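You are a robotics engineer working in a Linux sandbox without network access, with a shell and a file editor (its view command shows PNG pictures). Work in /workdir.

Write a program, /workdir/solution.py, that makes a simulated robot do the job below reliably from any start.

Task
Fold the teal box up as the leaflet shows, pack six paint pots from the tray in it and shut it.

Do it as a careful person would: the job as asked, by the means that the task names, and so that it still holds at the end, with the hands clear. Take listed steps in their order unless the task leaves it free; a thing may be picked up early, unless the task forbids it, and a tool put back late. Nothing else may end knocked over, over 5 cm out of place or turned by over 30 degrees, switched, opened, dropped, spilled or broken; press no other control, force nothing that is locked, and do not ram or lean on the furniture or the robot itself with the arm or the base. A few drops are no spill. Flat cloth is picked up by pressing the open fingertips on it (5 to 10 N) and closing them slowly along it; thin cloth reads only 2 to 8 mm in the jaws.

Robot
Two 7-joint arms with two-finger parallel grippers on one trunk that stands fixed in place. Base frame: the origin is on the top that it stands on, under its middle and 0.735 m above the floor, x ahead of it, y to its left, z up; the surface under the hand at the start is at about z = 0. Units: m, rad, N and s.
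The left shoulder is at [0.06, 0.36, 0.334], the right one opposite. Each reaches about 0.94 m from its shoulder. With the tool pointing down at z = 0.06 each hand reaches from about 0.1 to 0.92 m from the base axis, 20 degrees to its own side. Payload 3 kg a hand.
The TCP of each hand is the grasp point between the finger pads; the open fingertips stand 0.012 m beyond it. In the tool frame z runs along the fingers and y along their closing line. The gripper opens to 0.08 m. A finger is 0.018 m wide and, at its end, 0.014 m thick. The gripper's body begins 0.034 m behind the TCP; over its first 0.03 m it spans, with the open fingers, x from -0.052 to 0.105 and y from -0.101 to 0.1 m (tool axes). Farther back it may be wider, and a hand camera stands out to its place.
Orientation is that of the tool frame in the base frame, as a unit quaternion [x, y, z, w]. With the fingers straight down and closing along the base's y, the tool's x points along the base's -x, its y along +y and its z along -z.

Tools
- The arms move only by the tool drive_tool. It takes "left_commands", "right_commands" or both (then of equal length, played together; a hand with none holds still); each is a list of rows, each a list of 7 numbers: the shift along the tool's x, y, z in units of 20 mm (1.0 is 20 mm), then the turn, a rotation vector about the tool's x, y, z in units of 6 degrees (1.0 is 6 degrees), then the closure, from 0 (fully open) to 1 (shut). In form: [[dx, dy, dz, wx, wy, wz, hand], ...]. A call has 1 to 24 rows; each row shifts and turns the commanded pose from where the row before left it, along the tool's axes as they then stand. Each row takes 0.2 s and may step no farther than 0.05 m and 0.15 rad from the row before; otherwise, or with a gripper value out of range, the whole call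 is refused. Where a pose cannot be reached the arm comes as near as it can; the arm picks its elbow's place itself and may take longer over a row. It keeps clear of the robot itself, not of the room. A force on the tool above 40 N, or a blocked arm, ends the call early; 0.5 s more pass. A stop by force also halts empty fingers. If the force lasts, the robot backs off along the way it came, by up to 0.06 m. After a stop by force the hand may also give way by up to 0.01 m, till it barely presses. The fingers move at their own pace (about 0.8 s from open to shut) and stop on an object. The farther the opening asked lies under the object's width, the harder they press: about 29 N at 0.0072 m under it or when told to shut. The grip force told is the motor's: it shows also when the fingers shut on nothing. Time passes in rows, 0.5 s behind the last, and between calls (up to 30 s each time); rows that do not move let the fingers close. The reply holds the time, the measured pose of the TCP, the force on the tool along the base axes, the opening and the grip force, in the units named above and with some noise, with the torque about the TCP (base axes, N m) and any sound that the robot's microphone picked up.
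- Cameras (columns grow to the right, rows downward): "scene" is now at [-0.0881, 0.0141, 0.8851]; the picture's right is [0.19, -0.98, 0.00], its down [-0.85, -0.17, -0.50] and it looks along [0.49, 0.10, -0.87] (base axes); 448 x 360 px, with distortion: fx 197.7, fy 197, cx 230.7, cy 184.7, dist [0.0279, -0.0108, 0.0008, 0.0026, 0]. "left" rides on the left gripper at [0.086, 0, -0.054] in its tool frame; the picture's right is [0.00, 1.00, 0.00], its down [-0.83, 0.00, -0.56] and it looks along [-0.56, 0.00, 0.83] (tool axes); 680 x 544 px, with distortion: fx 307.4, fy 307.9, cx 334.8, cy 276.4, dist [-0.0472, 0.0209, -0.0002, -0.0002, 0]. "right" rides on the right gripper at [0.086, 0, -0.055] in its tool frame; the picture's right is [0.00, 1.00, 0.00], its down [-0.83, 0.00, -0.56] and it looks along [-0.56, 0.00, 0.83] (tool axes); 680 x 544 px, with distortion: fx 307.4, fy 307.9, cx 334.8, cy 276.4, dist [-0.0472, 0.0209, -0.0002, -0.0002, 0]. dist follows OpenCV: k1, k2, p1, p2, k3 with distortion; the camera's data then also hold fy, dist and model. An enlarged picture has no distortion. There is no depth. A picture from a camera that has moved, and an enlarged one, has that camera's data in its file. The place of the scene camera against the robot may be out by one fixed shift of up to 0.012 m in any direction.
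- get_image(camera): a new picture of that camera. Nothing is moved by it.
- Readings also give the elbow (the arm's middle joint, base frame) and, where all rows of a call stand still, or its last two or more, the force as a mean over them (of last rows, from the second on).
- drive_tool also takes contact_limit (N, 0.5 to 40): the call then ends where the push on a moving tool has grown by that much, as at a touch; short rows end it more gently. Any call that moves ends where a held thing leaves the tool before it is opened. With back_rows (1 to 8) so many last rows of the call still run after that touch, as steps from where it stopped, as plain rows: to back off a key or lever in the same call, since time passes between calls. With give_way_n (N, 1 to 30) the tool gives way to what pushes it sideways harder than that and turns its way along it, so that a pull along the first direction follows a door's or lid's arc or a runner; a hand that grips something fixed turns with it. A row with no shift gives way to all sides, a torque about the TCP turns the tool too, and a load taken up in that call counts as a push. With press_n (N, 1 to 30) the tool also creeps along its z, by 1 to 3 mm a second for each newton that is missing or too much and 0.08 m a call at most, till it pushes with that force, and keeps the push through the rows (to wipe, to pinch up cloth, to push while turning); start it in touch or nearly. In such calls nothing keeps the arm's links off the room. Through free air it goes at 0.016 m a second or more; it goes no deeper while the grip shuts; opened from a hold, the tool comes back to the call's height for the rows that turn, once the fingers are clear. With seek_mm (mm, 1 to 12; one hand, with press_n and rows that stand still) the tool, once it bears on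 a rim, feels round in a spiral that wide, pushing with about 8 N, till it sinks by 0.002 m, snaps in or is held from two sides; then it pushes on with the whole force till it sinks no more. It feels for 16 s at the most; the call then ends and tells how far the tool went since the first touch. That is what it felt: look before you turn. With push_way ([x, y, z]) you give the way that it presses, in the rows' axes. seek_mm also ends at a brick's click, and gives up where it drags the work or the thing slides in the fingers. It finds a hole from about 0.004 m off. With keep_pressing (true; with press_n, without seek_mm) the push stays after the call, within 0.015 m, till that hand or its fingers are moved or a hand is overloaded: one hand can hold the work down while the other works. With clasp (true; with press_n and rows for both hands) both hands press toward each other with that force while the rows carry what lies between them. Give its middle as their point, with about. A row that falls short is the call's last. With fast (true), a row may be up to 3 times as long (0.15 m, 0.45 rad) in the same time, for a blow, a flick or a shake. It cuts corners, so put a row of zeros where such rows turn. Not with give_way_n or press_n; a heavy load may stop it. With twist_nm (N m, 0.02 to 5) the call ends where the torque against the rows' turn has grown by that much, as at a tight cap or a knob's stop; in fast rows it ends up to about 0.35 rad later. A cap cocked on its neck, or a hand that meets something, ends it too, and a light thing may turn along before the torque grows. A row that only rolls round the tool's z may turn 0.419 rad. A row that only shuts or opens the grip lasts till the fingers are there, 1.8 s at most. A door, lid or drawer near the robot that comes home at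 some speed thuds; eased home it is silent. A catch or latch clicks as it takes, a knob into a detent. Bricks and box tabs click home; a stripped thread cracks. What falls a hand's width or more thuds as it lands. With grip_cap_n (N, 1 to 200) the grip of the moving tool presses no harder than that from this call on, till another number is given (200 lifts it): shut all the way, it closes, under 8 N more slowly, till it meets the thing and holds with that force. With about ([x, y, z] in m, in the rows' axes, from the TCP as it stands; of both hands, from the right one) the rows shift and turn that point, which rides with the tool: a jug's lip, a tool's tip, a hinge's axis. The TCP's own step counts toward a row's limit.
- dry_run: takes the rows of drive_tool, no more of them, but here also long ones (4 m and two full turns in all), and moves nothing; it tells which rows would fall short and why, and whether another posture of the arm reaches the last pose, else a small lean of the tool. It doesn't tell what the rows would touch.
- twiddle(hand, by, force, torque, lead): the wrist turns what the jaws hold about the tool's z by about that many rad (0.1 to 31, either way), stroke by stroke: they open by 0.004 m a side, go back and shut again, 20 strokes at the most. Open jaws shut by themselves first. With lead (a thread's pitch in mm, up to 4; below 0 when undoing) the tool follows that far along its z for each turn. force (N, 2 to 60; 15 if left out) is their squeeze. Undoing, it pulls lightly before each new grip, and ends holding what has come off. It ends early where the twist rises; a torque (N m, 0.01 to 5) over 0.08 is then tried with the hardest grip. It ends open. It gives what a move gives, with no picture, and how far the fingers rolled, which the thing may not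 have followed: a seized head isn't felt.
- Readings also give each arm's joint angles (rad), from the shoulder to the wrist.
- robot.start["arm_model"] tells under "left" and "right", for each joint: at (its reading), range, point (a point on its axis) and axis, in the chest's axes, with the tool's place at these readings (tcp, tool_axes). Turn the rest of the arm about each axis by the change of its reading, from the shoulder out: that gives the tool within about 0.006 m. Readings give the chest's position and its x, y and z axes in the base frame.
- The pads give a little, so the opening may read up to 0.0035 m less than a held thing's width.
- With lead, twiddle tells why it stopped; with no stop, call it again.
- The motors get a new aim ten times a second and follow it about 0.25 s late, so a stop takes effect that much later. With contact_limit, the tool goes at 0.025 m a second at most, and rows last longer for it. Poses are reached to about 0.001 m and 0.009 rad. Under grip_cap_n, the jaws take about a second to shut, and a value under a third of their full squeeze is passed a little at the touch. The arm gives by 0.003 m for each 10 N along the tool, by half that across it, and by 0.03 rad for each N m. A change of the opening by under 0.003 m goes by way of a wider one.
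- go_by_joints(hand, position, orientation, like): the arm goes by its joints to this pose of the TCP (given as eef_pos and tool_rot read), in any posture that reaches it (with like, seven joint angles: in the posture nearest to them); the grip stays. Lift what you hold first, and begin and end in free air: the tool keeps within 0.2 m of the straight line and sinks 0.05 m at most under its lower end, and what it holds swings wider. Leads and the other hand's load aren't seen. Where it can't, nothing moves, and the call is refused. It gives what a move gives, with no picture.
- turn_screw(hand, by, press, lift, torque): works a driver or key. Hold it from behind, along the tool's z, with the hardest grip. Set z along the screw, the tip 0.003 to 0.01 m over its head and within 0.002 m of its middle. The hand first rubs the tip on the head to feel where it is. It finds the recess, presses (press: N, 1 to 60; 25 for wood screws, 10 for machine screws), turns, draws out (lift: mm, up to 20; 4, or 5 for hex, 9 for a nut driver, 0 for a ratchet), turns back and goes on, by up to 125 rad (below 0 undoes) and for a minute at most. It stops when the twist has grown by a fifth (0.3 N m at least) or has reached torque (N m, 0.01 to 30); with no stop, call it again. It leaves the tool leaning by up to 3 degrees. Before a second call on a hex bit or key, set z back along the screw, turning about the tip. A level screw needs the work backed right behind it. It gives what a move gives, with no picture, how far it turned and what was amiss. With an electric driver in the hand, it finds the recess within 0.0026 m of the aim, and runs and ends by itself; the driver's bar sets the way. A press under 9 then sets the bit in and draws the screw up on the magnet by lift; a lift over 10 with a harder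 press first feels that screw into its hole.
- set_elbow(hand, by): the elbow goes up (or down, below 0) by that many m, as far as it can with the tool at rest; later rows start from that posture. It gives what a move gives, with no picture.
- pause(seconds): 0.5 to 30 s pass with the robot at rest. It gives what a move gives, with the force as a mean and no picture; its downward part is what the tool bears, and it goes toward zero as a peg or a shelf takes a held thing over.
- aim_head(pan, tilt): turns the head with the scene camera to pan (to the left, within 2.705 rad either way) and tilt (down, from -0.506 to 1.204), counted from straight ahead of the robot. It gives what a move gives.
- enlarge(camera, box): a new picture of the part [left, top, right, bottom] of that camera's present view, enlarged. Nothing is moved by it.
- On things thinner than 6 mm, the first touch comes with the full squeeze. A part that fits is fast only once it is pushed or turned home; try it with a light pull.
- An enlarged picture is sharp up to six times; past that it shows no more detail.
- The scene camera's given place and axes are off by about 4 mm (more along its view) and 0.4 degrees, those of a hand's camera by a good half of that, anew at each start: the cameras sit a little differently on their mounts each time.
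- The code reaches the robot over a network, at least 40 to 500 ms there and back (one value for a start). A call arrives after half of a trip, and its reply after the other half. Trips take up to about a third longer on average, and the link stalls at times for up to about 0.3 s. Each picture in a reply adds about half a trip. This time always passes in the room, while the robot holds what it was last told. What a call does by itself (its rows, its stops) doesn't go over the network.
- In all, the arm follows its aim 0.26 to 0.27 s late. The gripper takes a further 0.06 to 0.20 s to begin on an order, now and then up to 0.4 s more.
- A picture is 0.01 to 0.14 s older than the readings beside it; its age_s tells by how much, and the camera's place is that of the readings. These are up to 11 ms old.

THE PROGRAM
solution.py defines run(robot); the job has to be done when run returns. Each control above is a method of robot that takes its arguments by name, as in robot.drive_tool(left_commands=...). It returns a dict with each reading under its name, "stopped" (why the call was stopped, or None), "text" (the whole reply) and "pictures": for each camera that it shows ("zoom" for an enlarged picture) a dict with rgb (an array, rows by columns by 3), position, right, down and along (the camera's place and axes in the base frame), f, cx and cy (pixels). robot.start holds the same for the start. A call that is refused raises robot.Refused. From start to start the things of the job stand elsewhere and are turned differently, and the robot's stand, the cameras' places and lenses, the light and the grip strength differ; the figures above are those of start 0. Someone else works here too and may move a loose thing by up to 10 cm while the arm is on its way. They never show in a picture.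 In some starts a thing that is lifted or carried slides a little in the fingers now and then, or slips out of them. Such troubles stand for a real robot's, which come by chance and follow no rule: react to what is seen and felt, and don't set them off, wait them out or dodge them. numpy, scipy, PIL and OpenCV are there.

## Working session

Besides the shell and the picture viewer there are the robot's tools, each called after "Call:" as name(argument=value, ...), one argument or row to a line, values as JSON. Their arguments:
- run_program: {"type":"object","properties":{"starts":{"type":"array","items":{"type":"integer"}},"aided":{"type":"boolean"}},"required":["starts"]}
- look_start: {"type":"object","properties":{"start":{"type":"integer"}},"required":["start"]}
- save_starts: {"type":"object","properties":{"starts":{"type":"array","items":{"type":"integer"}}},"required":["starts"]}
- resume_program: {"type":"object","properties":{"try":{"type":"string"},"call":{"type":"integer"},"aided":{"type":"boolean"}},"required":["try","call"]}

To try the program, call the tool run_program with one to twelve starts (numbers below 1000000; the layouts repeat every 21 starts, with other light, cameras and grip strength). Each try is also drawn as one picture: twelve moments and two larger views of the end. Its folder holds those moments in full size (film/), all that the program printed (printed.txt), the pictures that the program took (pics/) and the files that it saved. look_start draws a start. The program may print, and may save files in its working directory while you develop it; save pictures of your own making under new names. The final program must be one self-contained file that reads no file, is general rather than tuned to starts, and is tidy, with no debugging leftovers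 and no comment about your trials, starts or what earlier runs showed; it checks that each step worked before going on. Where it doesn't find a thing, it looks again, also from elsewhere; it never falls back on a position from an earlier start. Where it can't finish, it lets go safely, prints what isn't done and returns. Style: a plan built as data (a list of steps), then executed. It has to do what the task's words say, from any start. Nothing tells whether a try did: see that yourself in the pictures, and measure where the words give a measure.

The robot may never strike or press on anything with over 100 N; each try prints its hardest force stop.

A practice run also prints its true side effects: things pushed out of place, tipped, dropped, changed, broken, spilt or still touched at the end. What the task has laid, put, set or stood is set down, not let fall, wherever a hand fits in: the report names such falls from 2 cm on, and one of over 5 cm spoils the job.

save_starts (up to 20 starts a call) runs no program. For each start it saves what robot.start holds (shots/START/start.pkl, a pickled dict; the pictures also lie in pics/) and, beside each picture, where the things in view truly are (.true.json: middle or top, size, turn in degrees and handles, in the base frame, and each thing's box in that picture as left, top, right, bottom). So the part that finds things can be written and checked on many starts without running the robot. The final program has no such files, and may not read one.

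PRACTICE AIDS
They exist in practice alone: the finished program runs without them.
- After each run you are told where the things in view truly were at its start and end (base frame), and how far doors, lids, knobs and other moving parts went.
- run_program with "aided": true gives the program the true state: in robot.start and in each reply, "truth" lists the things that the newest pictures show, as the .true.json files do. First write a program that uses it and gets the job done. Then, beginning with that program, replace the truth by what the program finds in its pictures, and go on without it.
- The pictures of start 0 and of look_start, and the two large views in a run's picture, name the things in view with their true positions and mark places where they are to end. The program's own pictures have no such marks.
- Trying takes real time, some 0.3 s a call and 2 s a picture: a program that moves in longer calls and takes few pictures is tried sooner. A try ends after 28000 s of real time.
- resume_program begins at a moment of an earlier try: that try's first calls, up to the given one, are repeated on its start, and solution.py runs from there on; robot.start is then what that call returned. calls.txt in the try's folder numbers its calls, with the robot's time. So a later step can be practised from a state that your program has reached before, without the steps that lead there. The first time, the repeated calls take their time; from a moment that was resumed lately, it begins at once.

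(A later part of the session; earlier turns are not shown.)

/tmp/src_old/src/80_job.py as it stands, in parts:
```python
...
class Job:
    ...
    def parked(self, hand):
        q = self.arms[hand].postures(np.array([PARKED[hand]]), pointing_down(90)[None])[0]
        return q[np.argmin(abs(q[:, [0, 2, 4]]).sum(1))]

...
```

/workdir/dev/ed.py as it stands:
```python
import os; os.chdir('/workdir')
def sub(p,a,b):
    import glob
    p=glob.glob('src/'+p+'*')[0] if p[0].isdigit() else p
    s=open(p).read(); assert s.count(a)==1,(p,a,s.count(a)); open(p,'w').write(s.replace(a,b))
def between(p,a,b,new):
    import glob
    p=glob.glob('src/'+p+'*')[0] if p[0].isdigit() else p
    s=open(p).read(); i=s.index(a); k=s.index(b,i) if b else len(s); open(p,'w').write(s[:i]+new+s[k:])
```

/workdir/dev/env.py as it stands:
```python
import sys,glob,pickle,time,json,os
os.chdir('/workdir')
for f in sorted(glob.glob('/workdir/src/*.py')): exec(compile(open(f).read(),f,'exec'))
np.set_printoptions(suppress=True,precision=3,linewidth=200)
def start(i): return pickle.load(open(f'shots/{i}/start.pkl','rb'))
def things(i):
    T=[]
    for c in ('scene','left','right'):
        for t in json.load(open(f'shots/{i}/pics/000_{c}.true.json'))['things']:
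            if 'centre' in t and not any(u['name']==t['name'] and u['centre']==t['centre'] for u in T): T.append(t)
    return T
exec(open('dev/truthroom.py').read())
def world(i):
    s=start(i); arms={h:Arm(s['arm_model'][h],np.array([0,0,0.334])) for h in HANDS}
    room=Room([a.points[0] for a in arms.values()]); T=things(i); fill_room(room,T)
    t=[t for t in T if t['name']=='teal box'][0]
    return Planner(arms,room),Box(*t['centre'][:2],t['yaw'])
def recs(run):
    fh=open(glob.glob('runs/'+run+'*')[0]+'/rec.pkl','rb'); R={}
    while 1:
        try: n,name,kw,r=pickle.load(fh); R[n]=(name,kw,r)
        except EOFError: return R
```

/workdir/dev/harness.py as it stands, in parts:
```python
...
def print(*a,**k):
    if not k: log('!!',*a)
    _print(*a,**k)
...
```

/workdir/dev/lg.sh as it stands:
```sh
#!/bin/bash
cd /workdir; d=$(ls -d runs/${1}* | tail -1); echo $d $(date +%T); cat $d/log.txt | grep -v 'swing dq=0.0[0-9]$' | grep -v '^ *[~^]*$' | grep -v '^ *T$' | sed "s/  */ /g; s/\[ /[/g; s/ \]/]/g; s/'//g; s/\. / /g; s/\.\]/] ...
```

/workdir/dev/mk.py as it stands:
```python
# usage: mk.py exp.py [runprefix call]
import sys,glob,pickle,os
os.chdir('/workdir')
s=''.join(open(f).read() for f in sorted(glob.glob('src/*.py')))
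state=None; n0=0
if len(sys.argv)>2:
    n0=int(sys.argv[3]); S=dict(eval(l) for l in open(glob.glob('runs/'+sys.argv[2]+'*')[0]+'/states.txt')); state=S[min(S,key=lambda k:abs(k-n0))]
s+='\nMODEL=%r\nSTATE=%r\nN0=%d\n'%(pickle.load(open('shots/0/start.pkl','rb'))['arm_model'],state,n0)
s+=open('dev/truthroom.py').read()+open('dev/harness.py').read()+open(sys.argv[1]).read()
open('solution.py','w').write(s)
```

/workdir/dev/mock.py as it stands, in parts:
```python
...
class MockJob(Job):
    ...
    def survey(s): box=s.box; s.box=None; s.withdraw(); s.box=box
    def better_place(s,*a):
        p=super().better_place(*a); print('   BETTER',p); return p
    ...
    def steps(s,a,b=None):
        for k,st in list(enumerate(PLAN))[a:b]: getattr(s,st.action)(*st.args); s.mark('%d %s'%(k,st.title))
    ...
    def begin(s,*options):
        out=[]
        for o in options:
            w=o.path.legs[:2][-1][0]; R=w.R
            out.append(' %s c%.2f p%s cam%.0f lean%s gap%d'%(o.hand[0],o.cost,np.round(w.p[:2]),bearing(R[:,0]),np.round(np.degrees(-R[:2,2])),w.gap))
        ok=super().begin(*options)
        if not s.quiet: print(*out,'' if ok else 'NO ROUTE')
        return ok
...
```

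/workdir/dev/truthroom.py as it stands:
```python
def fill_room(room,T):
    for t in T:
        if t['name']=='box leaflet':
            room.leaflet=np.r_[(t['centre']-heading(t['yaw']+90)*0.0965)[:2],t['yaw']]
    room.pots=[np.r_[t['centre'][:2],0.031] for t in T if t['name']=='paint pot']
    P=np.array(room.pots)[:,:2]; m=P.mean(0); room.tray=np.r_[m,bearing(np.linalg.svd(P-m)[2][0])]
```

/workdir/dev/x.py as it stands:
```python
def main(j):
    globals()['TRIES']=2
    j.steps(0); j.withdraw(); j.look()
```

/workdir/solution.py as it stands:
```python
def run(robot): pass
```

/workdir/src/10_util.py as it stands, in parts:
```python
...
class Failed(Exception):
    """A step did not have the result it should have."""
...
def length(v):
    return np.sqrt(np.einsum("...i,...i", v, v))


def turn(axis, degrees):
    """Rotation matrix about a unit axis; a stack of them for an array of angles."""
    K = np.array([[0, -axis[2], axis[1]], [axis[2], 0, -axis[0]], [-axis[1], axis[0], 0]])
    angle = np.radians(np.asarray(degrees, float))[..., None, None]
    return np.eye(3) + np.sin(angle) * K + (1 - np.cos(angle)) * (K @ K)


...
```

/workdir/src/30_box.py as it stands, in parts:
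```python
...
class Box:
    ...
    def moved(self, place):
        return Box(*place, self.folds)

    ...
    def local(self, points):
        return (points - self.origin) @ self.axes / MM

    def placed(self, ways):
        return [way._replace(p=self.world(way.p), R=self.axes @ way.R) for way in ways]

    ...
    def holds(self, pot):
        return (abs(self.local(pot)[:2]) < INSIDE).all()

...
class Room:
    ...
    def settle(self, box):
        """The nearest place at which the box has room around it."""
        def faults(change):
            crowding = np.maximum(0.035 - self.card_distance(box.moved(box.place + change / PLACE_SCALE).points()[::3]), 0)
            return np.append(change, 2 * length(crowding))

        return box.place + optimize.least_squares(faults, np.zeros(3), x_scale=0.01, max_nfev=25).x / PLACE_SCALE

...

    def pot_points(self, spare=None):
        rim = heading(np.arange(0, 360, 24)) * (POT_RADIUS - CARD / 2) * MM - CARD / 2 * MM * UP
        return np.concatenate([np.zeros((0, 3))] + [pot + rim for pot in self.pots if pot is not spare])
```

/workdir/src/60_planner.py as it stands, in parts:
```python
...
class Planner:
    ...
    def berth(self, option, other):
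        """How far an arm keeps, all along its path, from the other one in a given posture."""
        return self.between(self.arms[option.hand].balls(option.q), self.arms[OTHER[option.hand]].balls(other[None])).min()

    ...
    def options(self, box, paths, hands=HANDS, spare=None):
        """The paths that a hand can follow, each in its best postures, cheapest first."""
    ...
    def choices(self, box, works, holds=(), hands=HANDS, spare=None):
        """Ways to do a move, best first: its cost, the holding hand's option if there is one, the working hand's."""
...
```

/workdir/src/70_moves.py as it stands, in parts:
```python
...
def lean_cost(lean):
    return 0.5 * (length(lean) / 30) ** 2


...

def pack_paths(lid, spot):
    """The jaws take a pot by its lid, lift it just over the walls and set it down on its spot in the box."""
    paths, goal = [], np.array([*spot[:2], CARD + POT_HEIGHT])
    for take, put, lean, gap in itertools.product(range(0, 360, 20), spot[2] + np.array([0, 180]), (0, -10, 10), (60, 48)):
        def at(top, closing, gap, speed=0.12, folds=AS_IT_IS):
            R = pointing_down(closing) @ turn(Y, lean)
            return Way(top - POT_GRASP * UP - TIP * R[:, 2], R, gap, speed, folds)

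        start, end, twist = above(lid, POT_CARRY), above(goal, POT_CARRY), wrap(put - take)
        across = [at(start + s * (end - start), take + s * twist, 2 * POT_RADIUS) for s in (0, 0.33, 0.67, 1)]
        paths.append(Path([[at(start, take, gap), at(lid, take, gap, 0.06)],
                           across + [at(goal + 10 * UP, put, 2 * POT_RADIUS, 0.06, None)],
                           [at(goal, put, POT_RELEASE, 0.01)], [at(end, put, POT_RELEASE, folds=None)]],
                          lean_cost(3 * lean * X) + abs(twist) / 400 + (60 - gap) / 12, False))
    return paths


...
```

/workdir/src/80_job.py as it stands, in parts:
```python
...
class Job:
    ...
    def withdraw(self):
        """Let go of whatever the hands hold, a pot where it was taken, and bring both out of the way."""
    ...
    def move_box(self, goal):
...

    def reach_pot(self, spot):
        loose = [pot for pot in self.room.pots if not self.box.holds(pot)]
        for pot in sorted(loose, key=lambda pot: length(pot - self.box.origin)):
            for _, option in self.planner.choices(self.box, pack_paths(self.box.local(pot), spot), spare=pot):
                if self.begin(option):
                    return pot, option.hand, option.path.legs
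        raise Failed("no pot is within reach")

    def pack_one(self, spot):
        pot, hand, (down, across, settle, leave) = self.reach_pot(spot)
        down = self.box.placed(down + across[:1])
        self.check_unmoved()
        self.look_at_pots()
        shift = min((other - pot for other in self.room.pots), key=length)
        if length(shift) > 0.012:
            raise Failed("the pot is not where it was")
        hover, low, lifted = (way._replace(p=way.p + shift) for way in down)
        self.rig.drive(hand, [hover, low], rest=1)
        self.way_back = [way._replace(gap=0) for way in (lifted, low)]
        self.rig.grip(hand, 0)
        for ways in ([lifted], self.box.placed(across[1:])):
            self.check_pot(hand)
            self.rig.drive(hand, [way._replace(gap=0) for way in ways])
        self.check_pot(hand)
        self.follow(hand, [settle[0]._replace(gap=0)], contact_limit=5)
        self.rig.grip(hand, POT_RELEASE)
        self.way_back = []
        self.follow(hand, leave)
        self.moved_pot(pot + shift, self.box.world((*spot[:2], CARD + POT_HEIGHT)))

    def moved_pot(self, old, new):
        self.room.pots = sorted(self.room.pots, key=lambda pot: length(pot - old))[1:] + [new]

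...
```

```bash
cd /workdir && cat > dev/t19.py <<'E'
exec(open('dev/env.py').read())
F={n:90 for n in PANELS if n not in('base','lid')}; F.update({'back wall':20,'lid flap':59})
for i in map(int,sys.argv[1:]):
    P,b=world(i); b=Box(0.37,0.12,-2,F); b=b.moved(P.room.settle(b)); out=[]
    pots=sorted(P.room.pots,key=lambda p:-length(p-b.origin))
    for pot in pots[:2]:
        out.append(str(pot[:2])+' '.join('%.1f'%next(P.choices(b,pack_paths(b.local(pot),np.array(s,float)),spare=pot),[np.inf])[0] for s in PACKING))
    print(i,b.place,*out,flush=True)
E
export OMP_NUM_THREADS=1 OPENBLAS_NUM_THREADS=1; python3 dev/t19.py $(seq 0 9) > /tmp/a & python3 dev/t19.py $(seq 10 19) > /tmp/b; wait; cat /tmp/a /tmp/b
```

```text
0 [ 0.37  0.12 -2.  ] [ 0.221 -0.232]1.3 0.9 0.2 0.4 0.4 0.4 [ 0.18  -0.175]1.3 0.9 0.1 0.4 0.1 0.3
1 [ 0.332  0.132 -6.332] [ 0.146 -0.188]inf 2.5 0.9 1.4 0.8 1.0 [ 0.214 -0.182]2.3 1.8 0.7 1.3 0.1 0.3
2 [ 0.341  0.129 -5.446] [ 0.133 -0.172]1.8 1.8 0.9 1.2 0.5 0.7 [ 0.202 -0.184]1.4 1.0 0.5 0.7 0.1 0.4
3 [ 0.37  0.12 -2.  ] [ 0.202 -0.24 ]1.5 1.0 0.6 0.7 0.8 0.8 [ 0.168 -0.178]1.4 0.8 0.2 0.4 0.2 0.5
4 [ 0.37  0.12 -2.  ] [ 0.098 -0.146]1.4 0.9 0.2 0.5 0.4 0.5 [ 0.166 -0.161]0.9 0.7 0.1 0.4 0.1 0.3
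5 [0.348 0.115 2.032] [ 0.105 -0.131]1.9 1.4 0.2 0.6 0.7 0.6 [ 0.173 -0.145]0.7 1.2 0.2 0.4 0.2 0.3
6 [ 0.37  0.12 -2.  ] [ 0.072 -0.219]inf inf inf inf inf inf [ 0.051 -0.155]1.0 1.0 0.5 1.0 0.8 0.8
7 [ 0.37  0.12 -2.  ] [ 0.154 -0.215]1.6 0.9 1.0 0.9 1.0 0.9 [ 0.12  -0.156]1.4 0.9 0.3 0.5 0.5 0.5
8 [ 0.37  0.12 -2.  ] [ 0.148 -0.18 ]1.4 0.9 0.6 0.7 0.5 0.7 [ 0.135 -0.113]1.2 1.0 0.1 0.4 0.2 0.4
9 [ 0.37  0.12 -2.  ] [ 0.123 -0.177]1.4 0.8 0.9 0.9 0.7 0.9 [ 0.193 -0.184]1.3 0.8 0.1 0.4 0.1 0.3
10 [ 0.348  0.121 -2.044] [ 0.156 -0.213]2.4 1.5 1.0 1.1 0.9 1.1 [ 0.223 -0.206]0.8 0.8 0.3 0.5 0.2 0.5
11 [ 0.37  0.12 -2.  ] [ 0.13 -0.21]2.2 1.1 1.6 1.0 1.0 1.0 [ 0.101 -0.149]1.3 0.9 0.2 0.5 0.3 0.5
12 [ 0.346  0.129 -4.547] [ 0.108 -0.196]inf 1.9 1.6 1.5 1.0 1.2 [ 0.175 -0.201]inf 1.7 0.9 1.0 0.4 0.6
13 [ 0.332  0.125 -5.866] [ 0.132 -0.171]1.8 1.8 1.0 1.3 0.8 0.9 [ 0.113 -0.106]inf inf 1.0 1.0 0.7 0.8
14 [ 0.37  0.12 -2.  ] [ 0.113 -0.247]inf inf inf inf inf inf [ 0.181 -0.241]1.7 0.9 1.4 0.9 0.8 0.9
15 [ 0.37  0.12 -2.  ] [ 0.065 -0.187]2.0 1.2 1.7 1.1 1.0 1.1 [ 0.135 -0.193]1.6 0.9 1.2 0.9 0.8 0.8
16 [ 0.37  0.12 -2.  ] [ 0.197 -0.132]1.1 0.8 0.1 0.4 0.1 0.3 [ 0.165 -0.07 ]1.3 0.9 0.1 0.6 0.2 0.5
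17 [ 0.37  0.12 -2.  ] [ 0.202 -0.237]1.5 1.0 0.5 0.6 0.5 0.6 [ 0.158 -0.183]1.2 0.9 0.4 0.6 0.4 0.6
18 [ 0.37  0.12 -2.  ] [ 0.138 -0.207]1.7 0.9 1.3 1.0 1.2 0.9 [ 0.203 -0.227]1.4 0.9 0.5 0.5 0.3 0.5
19 [ 0.37  0.12 -2.  ] [ 0.227 -0.212]1.2 0.8 0.1 0.4 0.2 0.3 [ 0.181 -0.159]1.3 0.9 0.1 0.4 0.1 0.3
```

```bash
cd /workdir && python3 - <<'E'
exec(open('/workdir/dev/ed.py').read())
sub('70','(0, -10, 10), (60, 48)):','(0, -10, 10, -20, 20), (60, 48)):')
E
python3 dev/t19.py 6 14 1 12 13; cat > dev/t17.py <<'E'
exec(open('dev/env.py').read())
F={n:90 for n in PANELS if n not in('base','lid')}; F.update({'back wall':20,'lid flap':59})
for i in (6,14):
    P,b=world(i); b=Box(0.37,0.12,-2,F)
    pot=max(P.room.pots,key=lambda p:length(p-b.origin))
    for s in PACKING:
        O=P.options(b,pack_paths(b.local(pot),np.array(s,float)),spare=pot)
        print(i,len(O),{o.hand for o in O},[round(max([P.berth(o,P.parked['right']+(d,0,0,0,0,0,0)) for o in O[:300] if o.hand=='left'],default=-9),3) for d in (0,-0.5,-1,-1.3)])
print(P.parked)
E
python3 dev/t17.py
```

```text
6 [ 0.37  0.12 -2.  ] [ 0.072 -0.219]5.0 3.4 4.7 4.7 5.2 3.1 [ 0.051 -0.155]1.0 1.0 0.5 1.0 0.8 0.8
14 [ 0.37  0.12 -2.  ] [ 0.113 -0.247]inf 3.6 inf inf inf 3.4 [ 0.181 -0.241]1.7 0.9 1.4 0.9 0.8 0.9
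1 [ 0.332  0.132 -6.332] [ 0.146 -0.188]4.0 2.5 0.9 1.4 0.8 1.0 [ 0.214 -0.182]2.3 1.8 0.7 1.3 0.1 0.3
12 [ 0.346  0.129 -4.547] [ 0.108 -0.196]3.8 1.9 1.6 1.5 1.0 1.2 [ 0.175 -0.201]3.5 1.7 0.9 1.0 0.4 0.6
13 [ 0.332  0.125 -5.866] [ 0.132 -0.171]1.8 1.8 1.0 1.3 0.8 0.9 [ 0.113 -0.106]3.9 3.2 1.0 1.0 0.7 0.8
6 18 {'left'} [np.float64(0.02), np.float64(0.019), np.float64(0.024), np.float64(0.033)]
6 44 {'left'} [np.float64(0.044), np.float64(0.057), np.float64(0.071), np.float64(0.069)]
6 26 {'left'} [np.float64(0.02), np.float64(0.023), np.float64(0.025), np.float64(0.033)]
6 24 {'left'} [np.float64(0.02), np.float64(0.023), np.float64(0.025), np.float64(0.033)]
6 36 {'left'} [np.float64(0.02), np.float64(0.023), np.float64(0.025), np.float64(0.033)]
6 76 {'left'} [np.float64(0.044), np.float64(0.057), np.float64(0.071), np.float64(0.069)]
14 12 {'left'} [np.float64(-0.008), np.float64(-0.006), np.float64(0.006), np.float64(0.009)]
14 28 {'left'} [np.float64(0.03), np.float64(0.032), np.float64(0.046), np.float64(0.054)]
14 12 {'left'} [np.float64(-0.008), np.float64(-0.006), np.float64(0.006), np.float64(0.009)]
14 12 {'left'} [np.float64(-0.008), np.float64(-0.006), np.float64(0.006), np.float64(0.009)]
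14 20 {'left'} [np.float64(-0.008), np.float64(-0.006), np.float64(0.006), np.float64(0.009)]
14 54 {'left'} [np.float64(0.03), np.float64(0.032), np.float64(0.046), np.float64(0.054)]
{'left': array([-0.428, -0.672, -0.009,  2.754, -0.006,  1.06 , -0.431]), 'right': array([-0.23 , -0.71 , -0.145,  2.772, -0.108,  1.077, -0.29 ])}
```

```bash
cd /workdir && python3 - <<'E'
exec(open('/workdir/dev/ed.py').read())
between('70','def pack_paths(','        def at(top','''def pot_paths(lid, goal, bearings, leans=(0, -10, 10)):
    """The jaws take a pot by its lid, lift it just over the walls and set it down, turned to one of some bearings."""
    paths = []
    for take, put, lean, gap in itertools.product(range(0, 360, 20), bearings, leans, (60, 48)):
''')
sub('70','lean_cost(3 * lean * X) + abs(twist)','abs(lean) / 20 + abs(twist)')
sub('30','''    def pot_points(''','''    def handy_spot(self, near, spare):
        """The free place for a pot on the tray that is nearest to a point."""
        grid = np.array(list(itertools.product(np.linspace(-0.07, 0.07, 15), (-0.035, 0, 0.035), [0])))
        spots = grid @ turn(UP, self.tray[2]).T + (*self.tray[:2], (TRAY_FLOOR + POT_HEIGHT) * MM)
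        return min(spots, key=lambda spot: length(spot - near) + sum(length(spot - pot) < 0.06 for pot in self.pots if pot is not spare))

    def pot_points(''')
between('80','    def reach_pot(','        down = self.box.placed(down + across','''    def pack_one(self, spot):
        """Put a pot on a spot in the box. If no hand can, move a pot on the tray or else the box, so that one can."""
        goal, bearings = np.append(spot[:2], CARD + POT_HEIGHT), (spot[2], spot[2] + 180)
        loose = sorted((pot for pot in self.room.pots if not self.box.holds(pot)), key=lambda pot: length(pot - self.box.origin))
        if any(self.transfer(pot, goal, bearings) for pot in loose):
            return
        handy = self.room.handy_spot(self.box.origin, loose[0])
        if length(handy - loose[0]) < 0.03:
            self.move_box(self.better_place(pot_paths(goal, goal, bearings)))
        elif not self.transfer(loose[0], self.box.local(handy), range(0, 360, 90), (0, -12, 12, -24, 24)):
            raise Failed("no pot is within reach")

    def transfer(self, pot, goal, *manner):
        choices = self.planner.choices(self.box, pot_paths(self.box.local(pot), goal, *manner), spare=pot)
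        option = next((option for _, option in choices if self.begin(option)), None)
        if not option:
            return False
        hand, (down, across, settle, leave) = option.hand, option.path.legs
''')
sub('80','''        self.moved_pot(pot + shift, self.box.world((*spot[:2], CARD + POT_HEIGHT)))
''','''        self.moved_pot(pot + shift, self.box.world(goal))
        return True
''')
E
cat > dev/t17.py <<'E'
def main(j):
    F={n:90 for n in PANELS if n not in('base','lid')}; F.update({'back wall':20,'lid flap':59})
    j.survey(); j.box=Box(0.37,0.12,-2,F); j.steps(21); j.withdraw()
E
for i in 6 14; do python3 dev/mock.py dev/t17.py $i 2>&1 | tail -6 & done; wait; python3 dev/mk.py dev/x.py; python3 -c "import ast;ast.parse(open('solution.py').read())"; python3 -m pyflakes solution.py 2>&1 | head
```

```text
== 25 pack pot 5 t=104 calls 55 cpu 6 [ 0.37  0.12 -2.  ]
 l c2.02 p[-241. -372.] cam50 lean[15. 18.] gap38 
 l c0.28 p[-192. -229.] cam110 lean[-0. -0.] gap38 
== 26 pack pot 6 t=141 calls 75 cpu 10 [ 0.37  0.12 -2.  ]
 r c1.63 p[-89. -67.] cam-141 lean[-24. -33.] gap0  l c0.66 p[ 40. 238.] cam-0 lean[-0. 44.] gap80 
== 27 shut the lid t=189 calls 100 cpu 20 [ 0.37  0.12 -2.  ]
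== 25 pack pot 5 t=108 calls 55 cpu 6 [ 0.37  0.12 -2.  ]
 l c1.93 p[-283. -345.] cam50 lean[15. 18.] gap38 
 l c0.26 p[-179. -236.] cam110 lean[-0. -0.] gap38 
== 26 pack pot 6 t=146 calls 75 cpu 11 [ 0.37  0.12 -2.  ]
 r c1.63 p[-89. -67.] cam-141 lean[-24. -33.] gap0  l c0.66 p[ 40. 238.] cam-0 lean[-0. 44.] gap80 
== 27 shut the lid t=193 calls 100 cpu 21 [ 0.37  0.12 -2.  ]
python3.13: No module named pyflakes
```

Call:
run_program(
  starts=[14,8,0,13],
  aided=true,
)

```text
start 14: the program ran to its end; ended at 970 s after 610 calls; force stops 1, the hardest at 40 N; side effects: none; picture: runs/065_start14/film.png
truly, at the start (base frame, m): teal box middle [0.185, 0.128, 0.002], turned -68.0 degrees; paint pot middle [0.113, -0.247, 0.018], turned -165.0 degrees; teal box inside top [0.187, 0.129, 0.003], turned -68.0 degrees; paint pot middle [0.169, -0.102, 0.018], turned 165.0 degrees; paint pot middle [0.181, -0.241, 0.018], turned -179.0 degrees; paint pot middle [0.101, -0.108, 0.018], turned 179.0 degrees; paint pot middle [0.107, -0.178, 0.018], turned 167.0 degrees; paint pot middle [0.175, -0.171, 0.018], turned -167.0 degrees; box leaflet middle [0.628, 0.021, 0.133], turned -98.0 degrees; teal box right lid wing middle [0.41, 0.113, 0.002], turned to 0.0 degrees (shut 90.0, open 0.0); teal box right back ear middle [0.321, 0.065, 0.002], turned to 0.0 degrees (shut 90.0, open 0.0); teal box lid flap middle [0.455, 0.239, 0.002], turned to 0.0 degrees (shut 90.0, open 0.0); teal box lid middle [0.369, 0.204, 0.002], turned to 0.0 degrees (shut 90.0, open 0.0); teal box right side middle [0.227, 0.027, 0.002], turned to -0.0 degrees (shut 90.0, open 0.0)
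truly, at the end (base frame, m): teal box middle [0.371, 0.12, 0.002], turned -2.0 degrees; paint pot middle [0.346, 0.158, 0.017], turned 165.0 degrees; teal box inside top [0.371, 0.122, 0.003], turned -2.0 degrees; paint pot middle [0.32, 0.123, 0.017], turned -176.0 degrees; paint pot middle [0.366, 0.118, 0.017], turned 165.0 degrees; paint pot middle [0.341, 0.084, 0.017], turned 174.0 degrees; paint pot middle [0.412, 0.138, 0.017], turned -38.0 degrees; paint pot middle [0.113, -0.247, 0.018], turned -165.0 degrees; tray middle [0.141, -0.175, 0.005], turned -175.0 degrees; folded blue t-shirt middle [0.325, -0.517, 0.031], turned -89.0 degrees; folded green t-shirt middle [0.328, -0.513, 0.01], turned -91.0 degrees; teal box left side middle [0.287, 0.123, 0.027], turned to 89.1 degrees (shut 90.0, open 0.0)
truly, parts that move: teal box right lid wing turns from 90 (shut) to 0 (open) degrees: 0 at the start, 0 to 164.3 on the way, 89 at the end; teal box right back ear turns from 90 (shut) to 0 (open) degrees: 0 at the start, -4.4 to 172 on the way, 92.8 at the end; teal box lid flap turns from 90 (shut) to 0 (open) degrees: 0 at the start, 0 to 114 on the way, 57.9 at the end; teal box lid turns from 90 (shut) to 0 (open) degrees: 0 at the start, -0.7 to 1.2 on the way, -0.7 at the end; teal box right side turns from 90 (shut) to 0 (open) degrees: -0 at the start, -0.1 to 136.8 on the way, 89.1 at the end; teal box left lid wing turns from 90 (shut) to 0 (open) degrees: 0 at the start, 0 to 166.3 on the way, 89.5 at the end; teal box left back ear turns from 90 (shut) to 0 (open) degrees: 0 at the start, -1 to 172 on the way, 93.3 at the end; teal box back wall turns from 90 (shut) to 0 (open) degrees: -0 at the start, -0.5 to 18.9 on the way, 18.9 at the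 end
Trying to pack pot 6: the left hand fell short of its aim
Trying to pack pot 6: the left hand fell short of its aim

start 8: the program ran to its end; ended at 39 s after 29 calls; force stops 2, the hardest at 40 N; side effects: paint box lid is still touched; paint box flap is still touched; picture: runs/065_start8/film.png
truly, at the start (base frame, m): teal box middle [0.187, 0.181, 0.002], turned -119.0 degrees; paint pot middle [0.272, -0.084, 0.018], turned -82.0 degrees; teal box inside top [0.189, 0.18, 0.003], turned -119.0 degrees; paint pot middle [0.148, -0.18, 0.018], turned -84.0 degrees; paint pot middle [0.217, -0.165, 0.018], turned -96.0 degrees; paint pot middle [0.285, -0.151, 0.018], turned -68.0 degrees; paint pot middle [0.135, -0.113, 0.018], turned -98.0 degrees; paint pot middle [0.203, -0.099, 0.018], turned -70.0 degrees; box leaflet middle [0.633, 0.174, 0.133], turned -99.0 degrees; teal box left lid wing middle [0.412, 0.169, 0.002], turned to 0.0 degrees (shut 90.0, open 0.0); teal box lid flap middle [0.442, 0.04, 0.002], turned to 0.0 degrees (shut 90.0, open 0.0); teal box lid middle [0.361, 0.084, 0.002], turned to 0.0 degrees (shut 90.0, open 0.0); teal box left back ear middle [0.329, 0.228, 0.002], turned to 0.0 degrees (shut 90.0, open 0.0); teal box back wall middle [0.277, 0.132, 0.002], turned to -0.0 degrees (shut 90.0, open 0.0); teal box right lid wing middle [0.316, -0.004, 0.002], turned to 0.0 degrees (shut 90.0, open 0.0); folded blue t-shirt middle [0.325, -0.467, 0.031], turned -89.0 degrees
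truly, at the end (base frame, m): teal box middle [0.202, 0.188, 0.002], turned -102.0 degrees; paint pot middle [0.272, -0.084, 0.018], turned -82.0 degrees; teal box inside top [0.204, 0.187, 0.003], turned -102.0 degrees; paint pot middle [0.148, -0.18, 0.018], turned -84.0 degrees; paint pot middle [0.217, -0.165, 0.018], turned -96.0 degrees; paint pot middle [0.135, -0.113, 0.018], turned -98.0 degrees; paint pot middle [0.203, -0.099, 0.018], turned -70.0 degrees; teal box lid flap middle [0.487, 0.126, 0.002], turned to 0.0 degrees (shut 90.0, open 0.0); teal box lid middle [0.397, 0.146, 0.002], turned to 0.0 degrees (shut 90.0, open 0.0); teal box left lid wing middle [0.421, 0.242, 0.002], turned to 0.3 degrees (shut 90.0, open 0.0); teal box right lid wing middle [0.379, 0.048, 0.002], turned to 0.2 degrees (shut 90.0, open 0.0); box leaflet middle [0.633, 0.174, 0.133], turned -99.0 degrees; teal box back wall middle [0.302, 0.166, 0.002], turned to -0.0 degrees (shut 90.0, open 0.0); teal box left back ear middle [0.325, 0.273, 0.002], turned to 0.0 degrees (shut 90.0, open 0.0); teal box right back ear middle [0.279, 0.059, 0.002], turned to -0.0 degrees (shut 90.0, open 0.0); teal box left side middle [0.225, 0.295, 0.002], turned to 0.0 degrees (shut 90.0, open 0.0)
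truly, parts that move: teal box left lid wing turns from 90 (shut) to 0 (open) degrees: 0 at the start, 0 to 0.3 on the way, 0.3 at the end; teal box lid flap turns from 90 (shut) to 0 (open) degrees: 0 at the start, 0 to 0.1 on the way, 0 at the end; teal box lid turns from 90 (shut) to 0 (open) degrees: 0 at the start, 0 to 0 on the way, 0 at the end; teal box left back ear turns from 90 (shut) to 0 (open) degrees: 0 at the start, 0 to 0 on the way, 0 at the end; teal box back wall turns from 90 (shut) to 0 (open) degrees: -0 at the start, -0 to -0 on the way, -0 at the end; teal box right lid wing turns from 90 (shut) to 0 (open) degrees: 0 at the start, 0 to 0.2 on the way, 0.2 at the end; teal box left side turns from 90 (shut) to 0 (open) degrees: -0 at the start, -0 to -0 on the way, 0 at the end; teal box left front ear turns from 90 (shut) to 0 (open) degrees: -0 at the start, -0 to -0 on the way, 0 at the end
Trying to bring the blank within reach of both hands: stopped in row 19 (right hand): the force on the tool passed its limit at 40 N (the readings are from after the stop); the commanded pose is now the measured one
Trying to bring the blank within reach of both hands: stopped in row 23 (right hand): the force on the tool passed its limit at 40 N (the readings are from after the stop); the commanded pose is now the measured one

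start 0: the program ran to its end; ended at 99 s after 56 calls; force stops 2, the hardest at 40 N; side effects: paint box inner is still touched; picture: runs/065_start0/film.png
truly, at the start (base frame, m): teal box middle [0.14, 0.191, 0.002], turned -61.0 degrees; paint pot middle [0.276, -0.192, 0.018], turned -148.0 degrees; teal box inside top [0.142, 0.192, 0.003], turned -61.0 degrees; paint pot middle [0.221, -0.232, 0.018], turned -134.0 degrees; paint pot middle [0.18, -0.175, 0.018], turned -162.0 degrees; paint pot middle [0.195, -0.079, 0.018], turned -164.0 degrees; paint pot middle [0.139, -0.119, 0.018], turned -150.0 degrees; paint pot middle [0.236, -0.136, 0.018], turned -136.0 degrees; box leaflet middle [0.599, 0.201, 0.133], turned -91.0 degrees; teal box right lid wing middle [0.365, 0.201, 0.002], turned to 0.0 degrees (shut 90.0, open 0.0); teal box right back ear middle [0.282, 0.144, 0.002], turned to 0.0 degrees (shut 90.0, open 0.0); folded blue t-shirt middle [0.326, -0.517, 0.031], turned -89.0 degrees; folded green t-shirt middle [0.329, -0.513, 0.01], turned -91.0 degrees; teal box lid middle [0.315, 0.286, 0.002], turned to 0.0 degrees (shut 90.0, open 0.0); teal box lid flap middle [0.396, 0.331, 0.002], turned to 0.0 degrees (shut 90.0, open 0.0); teal box right side middle [0.193, 0.095, 0.002], turned to -0.0 degrees (shut 90.0, open 0.0)
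truly, at the end (base frame, m): teal box middle [0.29, 0.191, 0.002], turned -17.0 degrees; paint pot middle [0.276, -0.192, 0.018], turned -148.0 degrees; teal box inside top [0.29, 0.193, 0.003], turned -17.0 degrees; paint pot middle [0.221, -0.232, 0.018], turned -134.0 degrees; paint pot middle [0.18, -0.175, 0.018], turned -162.0 degrees; paint pot middle [0.195, -0.079, 0.018], turned -164.0 degrees; paint pot middle [0.139, -0.119, 0.018], turned -150.0 degrees; paint pot middle [0.236, -0.136, 0.018], turned -136.0 degrees; teal box inner wall middle [0.243, 0.038, 0.002], turned to 0.1 degrees (shut 90.0, open 0.0); teal box wall top middle [0.252, 0.066, 0.002], turned to -0.1 degrees (shut 90.0, open 0.0); teal box front wall middle [0.26, 0.093, 0.002], turned to 0.0 degrees (shut 90.0, open 0.0); teal box right front ear middle [0.365, 0.061, 0.002], turned to 0.1 degrees (shut 90.0, open 0.0); teal box left front ear middle [0.155, 0.125, 0.002], turned to 0.0 degrees (shut 90.0, open 0.0); teal box right side middle [0.395, 0.159, 0.002], turned to 0.0 degrees (shut 90.0, open 0.0); tray middle [0.208, -0.155, 0.005], turned -144.0 degrees; teal box left side middle [0.185, 0.223, 0.002], turned to 0.1 degrees (shut 90.0, open 0.0)
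truly, parts that move: teal box right lid wing turns from 90 (shut) to 0 (open) degrees: 0 at the start, 0 to 0.1 on the way, 0.1 at the end; teal box right back ear turns from 90 (shut) to 0 (open) degrees: 0 at the start, 0 to 0.1 on the way, 0.1 at the end; teal box lid turns from 90 (shut) to 0 (open) degrees: 0 at the start, 0 to 0 on the way, 0 at the end; teal box lid flap turns from 90 (shut) to 0 (open) degrees: 0 at the start, 0 to 0 on the way, -0 at the end; teal box right side turns from 90 (shut) to 0 (open) degrees: -0 at the start, -0 to -0 on the way, 0 at the end; teal box left lid wing turns from 90 (shut) to 0 (open) degrees: 0 at the start, 0 to 0 on the way, 0 at the end; teal box left back ear turns from 90 (shut) to 0 (open) degrees: 0 at the start, 0 to 0.1 on the way, 0.1 at the end; teal box back wall turns from 90 (shut) to 0 (open) degrees: -0 at the start, -0 to -0 on the way, -0 at the end
Trying to bring the blank within reach of both hands: stopped in row 14 (right hand): the force on the tool passed its limit at 40 N (the readings are from after the stop); the commanded pose is now the measured one
Trying to bring the blank within reach of both hands: stopped in row 3 (right hand): the force on the tool passed its limit at 40 N (the readings are from after the stop); the commanded pose is now the measured one

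start 13: the program ran to its end; ended at 57 s after 42 calls; force stops 2, the hardest at 40 N; side effects: paint box right side is still touched; picture: runs/065_start13/film.png
truly, at the start (base frame, m): teal box middle [0.054, 0.179, 0.002], turned -91.0 degrees; paint pot middle [0.248, -0.069, 0.018], turned 99.0 degrees; teal box inside top [0.056, 0.179, 0.003], turned -91.0 degrees; paint pot middle [0.181, -0.087, 0.018], turned 87.0 degrees; paint pot middle [0.132, -0.171, 0.018], turned 101.0 degrees; paint pot middle [0.199, -0.153, 0.018], turned 113.0 degrees; paint pot middle [0.113, -0.106, 0.018], turned 115.0 degrees; paint pot middle [0.267, -0.134, 0.018], turned 85.0 degrees; box leaflet middle [0.54, 0.057, 0.133], turned -97.0 degrees; teal box lid flap middle [0.346, 0.172, 0.002], turned to 0.0 degrees (shut 90.0, open 0.0); folded blue t-shirt middle [0.275, -0.517, 0.031], turned -89.0 degrees; folded green t-shirt middle [0.278, -0.513, 0.01], turned -91.0 degrees
truly, at the end (base frame, m): teal box middle [0.157, 0.195, 0.002], turned -57.0 degrees; paint pot middle [0.248, -0.069, 0.018], turned 99.0 degrees; teal box inside top [0.159, 0.196, 0.003], turned -57.0 degrees; paint pot middle [0.181, -0.087, 0.018], turned 87.0 degrees; paint pot middle [0.132, -0.171, 0.018], turned 101.0 degrees; paint pot middle [0.199, -0.153, 0.018], turned 113.0 degrees; paint pot middle [0.113, -0.106, 0.018], turned 115.0 degrees; paint pot middle [0.267, -0.134, 0.018], turned 85.0 degrees; teal box right side middle [0.217, 0.103, 0.002], turned to -0.0 degrees (shut 90.0, open 0.0); teal box right back ear middle [0.302, 0.159, 0.002], turned to 0.3 degrees (shut 90.0, open 0.0); teal box right front ear middle [0.132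, 0.047, 0.002], turned to 0.1 degrees (shut 90.0, open 0.0); teal box back wall middle [0.243, 0.251, 0.002], turned to 0.0 degrees (shut 90.0, open 0.0); teal box front wall middle [0.072, 0.139, 0.002], turned to 0.0 degrees (shut 90.0, open 0.0); teal box wall top middle [0.048, 0.123, 0.002], turned to -0.0 degrees (shut 90.0, open 0.0); teal box right lid wing middle [0.381, 0.223, 0.002], turned to 0.4 degrees (shut 90.0, open 0.0); teal box inner wall middle [0.024, 0.108, 0.002], turned to -0.0 degrees (shut 90.0, open 0.0)
truly, parts that move: teal box lid flap turns from 90 (shut) to 0 (open) degrees: 0 at the start, 0 to 0.2 on the way, 0.2 at the end; teal box left lid wing turns from 90 (shut) to 0 (open) degrees: 0 at the start, 0 to 0.5 on the way, 0.5 at the end; teal box left back ear turns from 90 (shut) to 0 (open) degrees: 0 at the start, 0 to 0 on the way, 0 at the end; teal box right lid wing turns from 90 (shut) to 0 (open) degrees: 0 at the start, 0 to 0.4 on the way, 0.4 at the end; teal box lid turns from 90 (shut) to 0 (open) degrees: 0 at the start, 0 to 0.1 on the way, -0 at the end; teal box right back ear turns from 90 (shut) to 0 (open) degrees: 0 at the start, 0 to 0.3 on the way, 0.3 at the end; teal box back wall turns from 90 (shut) to 0 (open) degrees: -0 at the start, -0.1 to -0 on the way, 0 at the end; teal box right side turns from 90 (shut) to 0 (open) degrees: -0 at the start, -0 to -0 on the way, -0 at the end
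Trying to bring the blank within reach of both hands: stopped in row 16 (right hand): the force on the tool passed its limit at 40 N (the readings are from after the stop); the commanded pose is now the measured one
Trying to bring the blank within reach of both hands: stopped in row 13 (right hand): the force on the tool passed its limit at 40 N (the readings are from after the stop); the commanded pose is now the measured one
```

```bash
cd /workdir; for d in $(ls -d runs/* | tail -4); do echo $d $(stat -c %y $d/log.txt); grep '!!\|REFUSED' $d/log.txt | cut -c1-200; grep == $d/log.txt | tail -1; tail -3 $d/log.txt | cut -c1-200; done
```

```text
runs/065_start0 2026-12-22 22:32:28.958424999 +0000
!! Trying to bring the blank within reach of both hands: stopped in row 14 (right hand): the force on the tool passed its limit at 40 N (the readings are from after the stop); the commanded pose is no
!! Trying to bring the blank within reach of both hands: stopped in row 3 (right hand): the force on the tool passed its limit at 40 N (the readings are from after the stop); the commanded pose is now
== 0 find the box, the pots and the leaflet call 9 real 16 cpu 1
           ~~~~~~~~~^^^^
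AssertionError

runs/065_start13 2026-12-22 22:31:17.130421970 +0000
!! Trying to bring the blank within reach of both hands: stopped in row 16 (right hand): the force on the tool passed its limit at 40 N (the readings are from after the stop); the commanded pose is no
!! Trying to bring the blank within reach of both hands: stopped in row 13 (right hand): the force on the tool passed its limit at 40 N (the readings are from after the stop); the commanded pose is no
== 0 find the box, the pots and the leaflet call 8 real 11 cpu 1
           ~~~~~~~~~^^^^
AssertionError

runs/065_start14 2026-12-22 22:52:23.371009710 +0000
!! Trying to pack pot 6: the left hand fell short of its aim
!! Trying to pack pot 6: the left hand fell short of its aim
== 25 pack pot 5 call 586 real 1345 cpu 68
           ~~~~~~~~~^^^^
AssertionError

runs/065_start8 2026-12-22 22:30:38.646420346 +0000
!! Trying to bring the blank within reach of both hands: stopped in row 19 (right hand): the force on the tool passed its limit at 40 N (the readings are from after the stop); the commanded pose is no
!! Trying to bring the blank within reach of both hands: stopped in row 23 (right hand): the force on the tool passed its limit at 40 N (the readings are from after the stop); the commanded pose is no
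== 0 find the box, the pots and the leaflet call 8 real 12 cpu 1
           ~~~~~~~~~^^^^
AssertionError
```

```bash
cd /workdir; for s in 8 0 13; do dev/lg.sh 065_start$s | grep -v Trying | cut -c1-110 | head -40 | grep -v 'File\|^ *[a-z(]*[.( ].*main\|assert\|Assert\|Traceback\|steps'; done; dev/lg.sh 065_start14 | tail -24 | head -14| cut -c1-250
```

```text
runs/065_start8 22:53:40
 T @[187 181 -119]
 T @[187 182 -119] 
== 0 find the box, the pots and the leaflet call 8 real 12 cpu 1
 opt r c0.46 p[-71 256] cam-50 lean[-0 -0] gap80
10 t12 r [-26.5 259.3 98] F [-0.2 -0.1 0.3] M o79.8 h0
 T @[187 181 -119] 
14 t15 r [-26.7 259 18.3] F [-0.4 0.3 0.1] M o79.8 h0
15 t16 r [-27.4 258.7 15.3] F [3.5 -1.2 12] M o79.6 h0
16 t20 r [-72.9 256.5 15.3] F [-0.5 -1.3 0.9] M o80.1 h-0 stopped in row 19 (right hand): the force on the too
17 t22 r [-72.1 255.5 160.8] F [0.1 -0.6 0] M o80.2 h-0
 T @[196 184 -112] 
 opt r c0.50 p[-64 268] cam-63 lean[9 -17] gap80
 T @[196 184 -112] 
27 t33 r [-21.2 272 19.9] F [-0.6 0.2 -0.1] M o80.2 h-0
28 t34 r [-21.6 271.8 17] F [4.8 -0.8 13.4] M o80.1 h-0
29 t39 r [-77.2 266.4 17.6] F [-0.1 -0 2] M o80.2 h-0 stopped in row 23 (right hand): the force on the tool pa
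runs/065_start0 22:53:40
 T @[141 191 -61]
 T @[140 191 -61] 
== 0 find the box, the pots and the leaflet call 9 real 16 cpu 1
 opt r c0.38 p[92 74] cam37 lean[-0 -0] gap80
10 t17 r swing dq=0.11
 T @[141 191 -61] 
15 t23 r [89.6 56.7 18.9] F [0.6 -0.2 -0.2] M o80.1 h-1
16 t24 r [89.7 57.3 15.1] F [1.8 -3.7 13.4] M o79.8 h-0
17 t30 r [94.8 116 15.3] F [-1 -5.3 13.1] M o80.0 h-0
18 t34 r [95.8 150.5 15.3] F [0.5 0.2 1] M o80.0 h-0 stopped in row 14 (right hand): the force on the tool pas
19 t36 r [95.9 150.6 159.8] F [-0.2 0.5 -0.4] M o80.1 h0
20 t38 r swing dq=0.10
 T @[210 191 -43] 
 opt r c0.43 p[94 69] cam27 lean[-0 -0] gap80
 T @[210 191 -42] 
31 t53 r [90.8 59.9 18.6] F [-0.2 0.5 0.7] M o80.1 h-1
32 t55 r [90.3 60.9 15.1] F [0.7 -5 12.7] M o80.1 h-0
33 t60 r [104.5 110.7 15.2] F [-2.6 -5.1 13.6] M o80.0 h1
34 t62 r [106.9 109.4 89.2] F [0.2 -0.1 -1.1] M o80.1 h0
 T @[252 190 -30] 
 opt r c0.39 p[6 -148] cam88 lean[-0 -0] gap80
 T @[252 190 -30] 
42 t72 r [-1.1 -149.8 18.4] F [0.9 -0.2 -0.5] M o80.1 h-0
43 t74 r [-1.1 -149.8 15] F [1.5 -3.6 13] M o80.0 h0
44 t80 r [52.4 -132.1 15.2] F [-5 -2.7 15.6] M o80.0 h0
45 t82 r [72.6 -124.5 15.2] F [-3.9 -3.8 15.1] M o80.1 h1
46 t84 r [75.2 -124.6 93.5] F [0.1 0.5 0.5] M o80.1 h1
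 T @[290 191 -17] 
 opt r c0.26 p[9 -160] cam-88 lean[-0 -0] gap80
 T @[290 191 -17] 
55 t98 r [7.5 -160.2 18.6] F [0 -0.4 0.7] M o80.1 h0
56 t99 r [7.2 -160.4 15.6] F [0.2 -0.9 3.2] M o80.1 h0 stopped in row 3 (right hand): the force on the tool pa
runs/065_start13 22:53:40
 T @[54 179 -91]
 T @[54 179 -91] 
== 0 find the box, the pots and the leaflet call 8 real 11 cpu 1
 opt r c0.35 p[36 218] cam12 lean[-0 -0] gap80
 T @[54 179 -91] 
13 t13 r [61 194.2 19] F [1.1 1 -0.5] M o80.3 h-0
14 t14 r [60.9 194.3 15.2] F [4.5 -1.8 13.9] M o80.3 h-0
15 t20 r [12.9 238.9 15.1] F [4.5 -3.5 13.5] M o80.3 h-1
16 t25 r [-39.6 277 15] F [4.2 -3.3 15] M o80.3 h-1
17 t26 r [-39.1 274.9 90] F [-0.4 -0.5 -0.4] M o80.3 h0
 T @[128 190 -67] 
 opt r c0.58 p[91 2] cam152 lean[-0 -0] gap80
 T @[128 190 -67] 
26 t34 r [85.5 -16.6 18.7] F [-0 -0.1 -0.5] M o80.3 h-1
27 t35 r [85.3 -16.5 15] F [3.5 -1 12] M o79.9 h0
28 t39 r [93.1 15.5 15.3] F [0.6 -0.4 3.3] M o80.2 h-0 stopped in row 16 (right hand): the force on the tool p
29 t41 r [93.3 15.3 159.3] F [-0.3 -0.1 -0.9] M o80.2 h0
 T @[144 193 -62] 
 opt r c0.34 p[103 29] cam2 lean[-0 -0] gap80
 T @[144 193 -62] 
40 t53 r [99.4 12 18] F [-0.5 0.1 0] M o80.2 h-1
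41 t54 r [99.5 12.5 15] F [3.9 -2.1 13.2] M o79.7 h-0
42 t57 r [102.4 38 15.3] F [-0.1 -0.5 0.9] M o80.3 h0 stopped in row 13 (right hand): the force on the tool pa
== 25 pack pot 5 call 586 real 1345 cpu 68
 pots [[-29.0, -37.0], [-51.0, 1.0], [-5.0, -2.0], [-26.0, 37.0], [40.0, 19.0], [-246.0, -375.0]]
 opt l c2.02 p[-243 -371] cam50 lean[15 18] gap38
590 t950 l [-243 -371.4 94.4] F [-0 -0.1 0] M o60.6 h-0
 T @[371 120 -2] 
 pots [[-29.0, -37.0], [-51.0, 1.0], [-5.0, -2.0], [-26.0, 37.0], [40.0, 19.0], [-247.0, -375.0]]
595 t952 l [-243.8 -371 92.4] F [-0.6 -0.2 0.3] M o60.6 h0 left hand out of reach, approached as far as the arm can: row 2 (row 2: the arm would meet the robots body; short by 0.01 m and 0.0 rad)
!! Trying to pack pot 6: the left hand fell short of its aim
596 t953 l [-243.9 -370.8 160.7] F [-0.2 -0.3 0.1] M o60.6 h0
 T @[371 120 -2] 
 pots [[-29.0, -37.0], [-51.0, 1.0], [-5.0, -2.0], [-26.0, 37.0], [40.0, 19.0], [-245.0, -376.0]]
 opt l c2.02 p[-242 -372] cam50 lean[15 18] gap38
 T @[371 120 -2] 
 pots [[-29.0, -37.0], [-51.0, 1.0], [-5.0, -2.0], [-26.0, 37.0], [40.0, 19.0], [-246.0, -375.0]]
```

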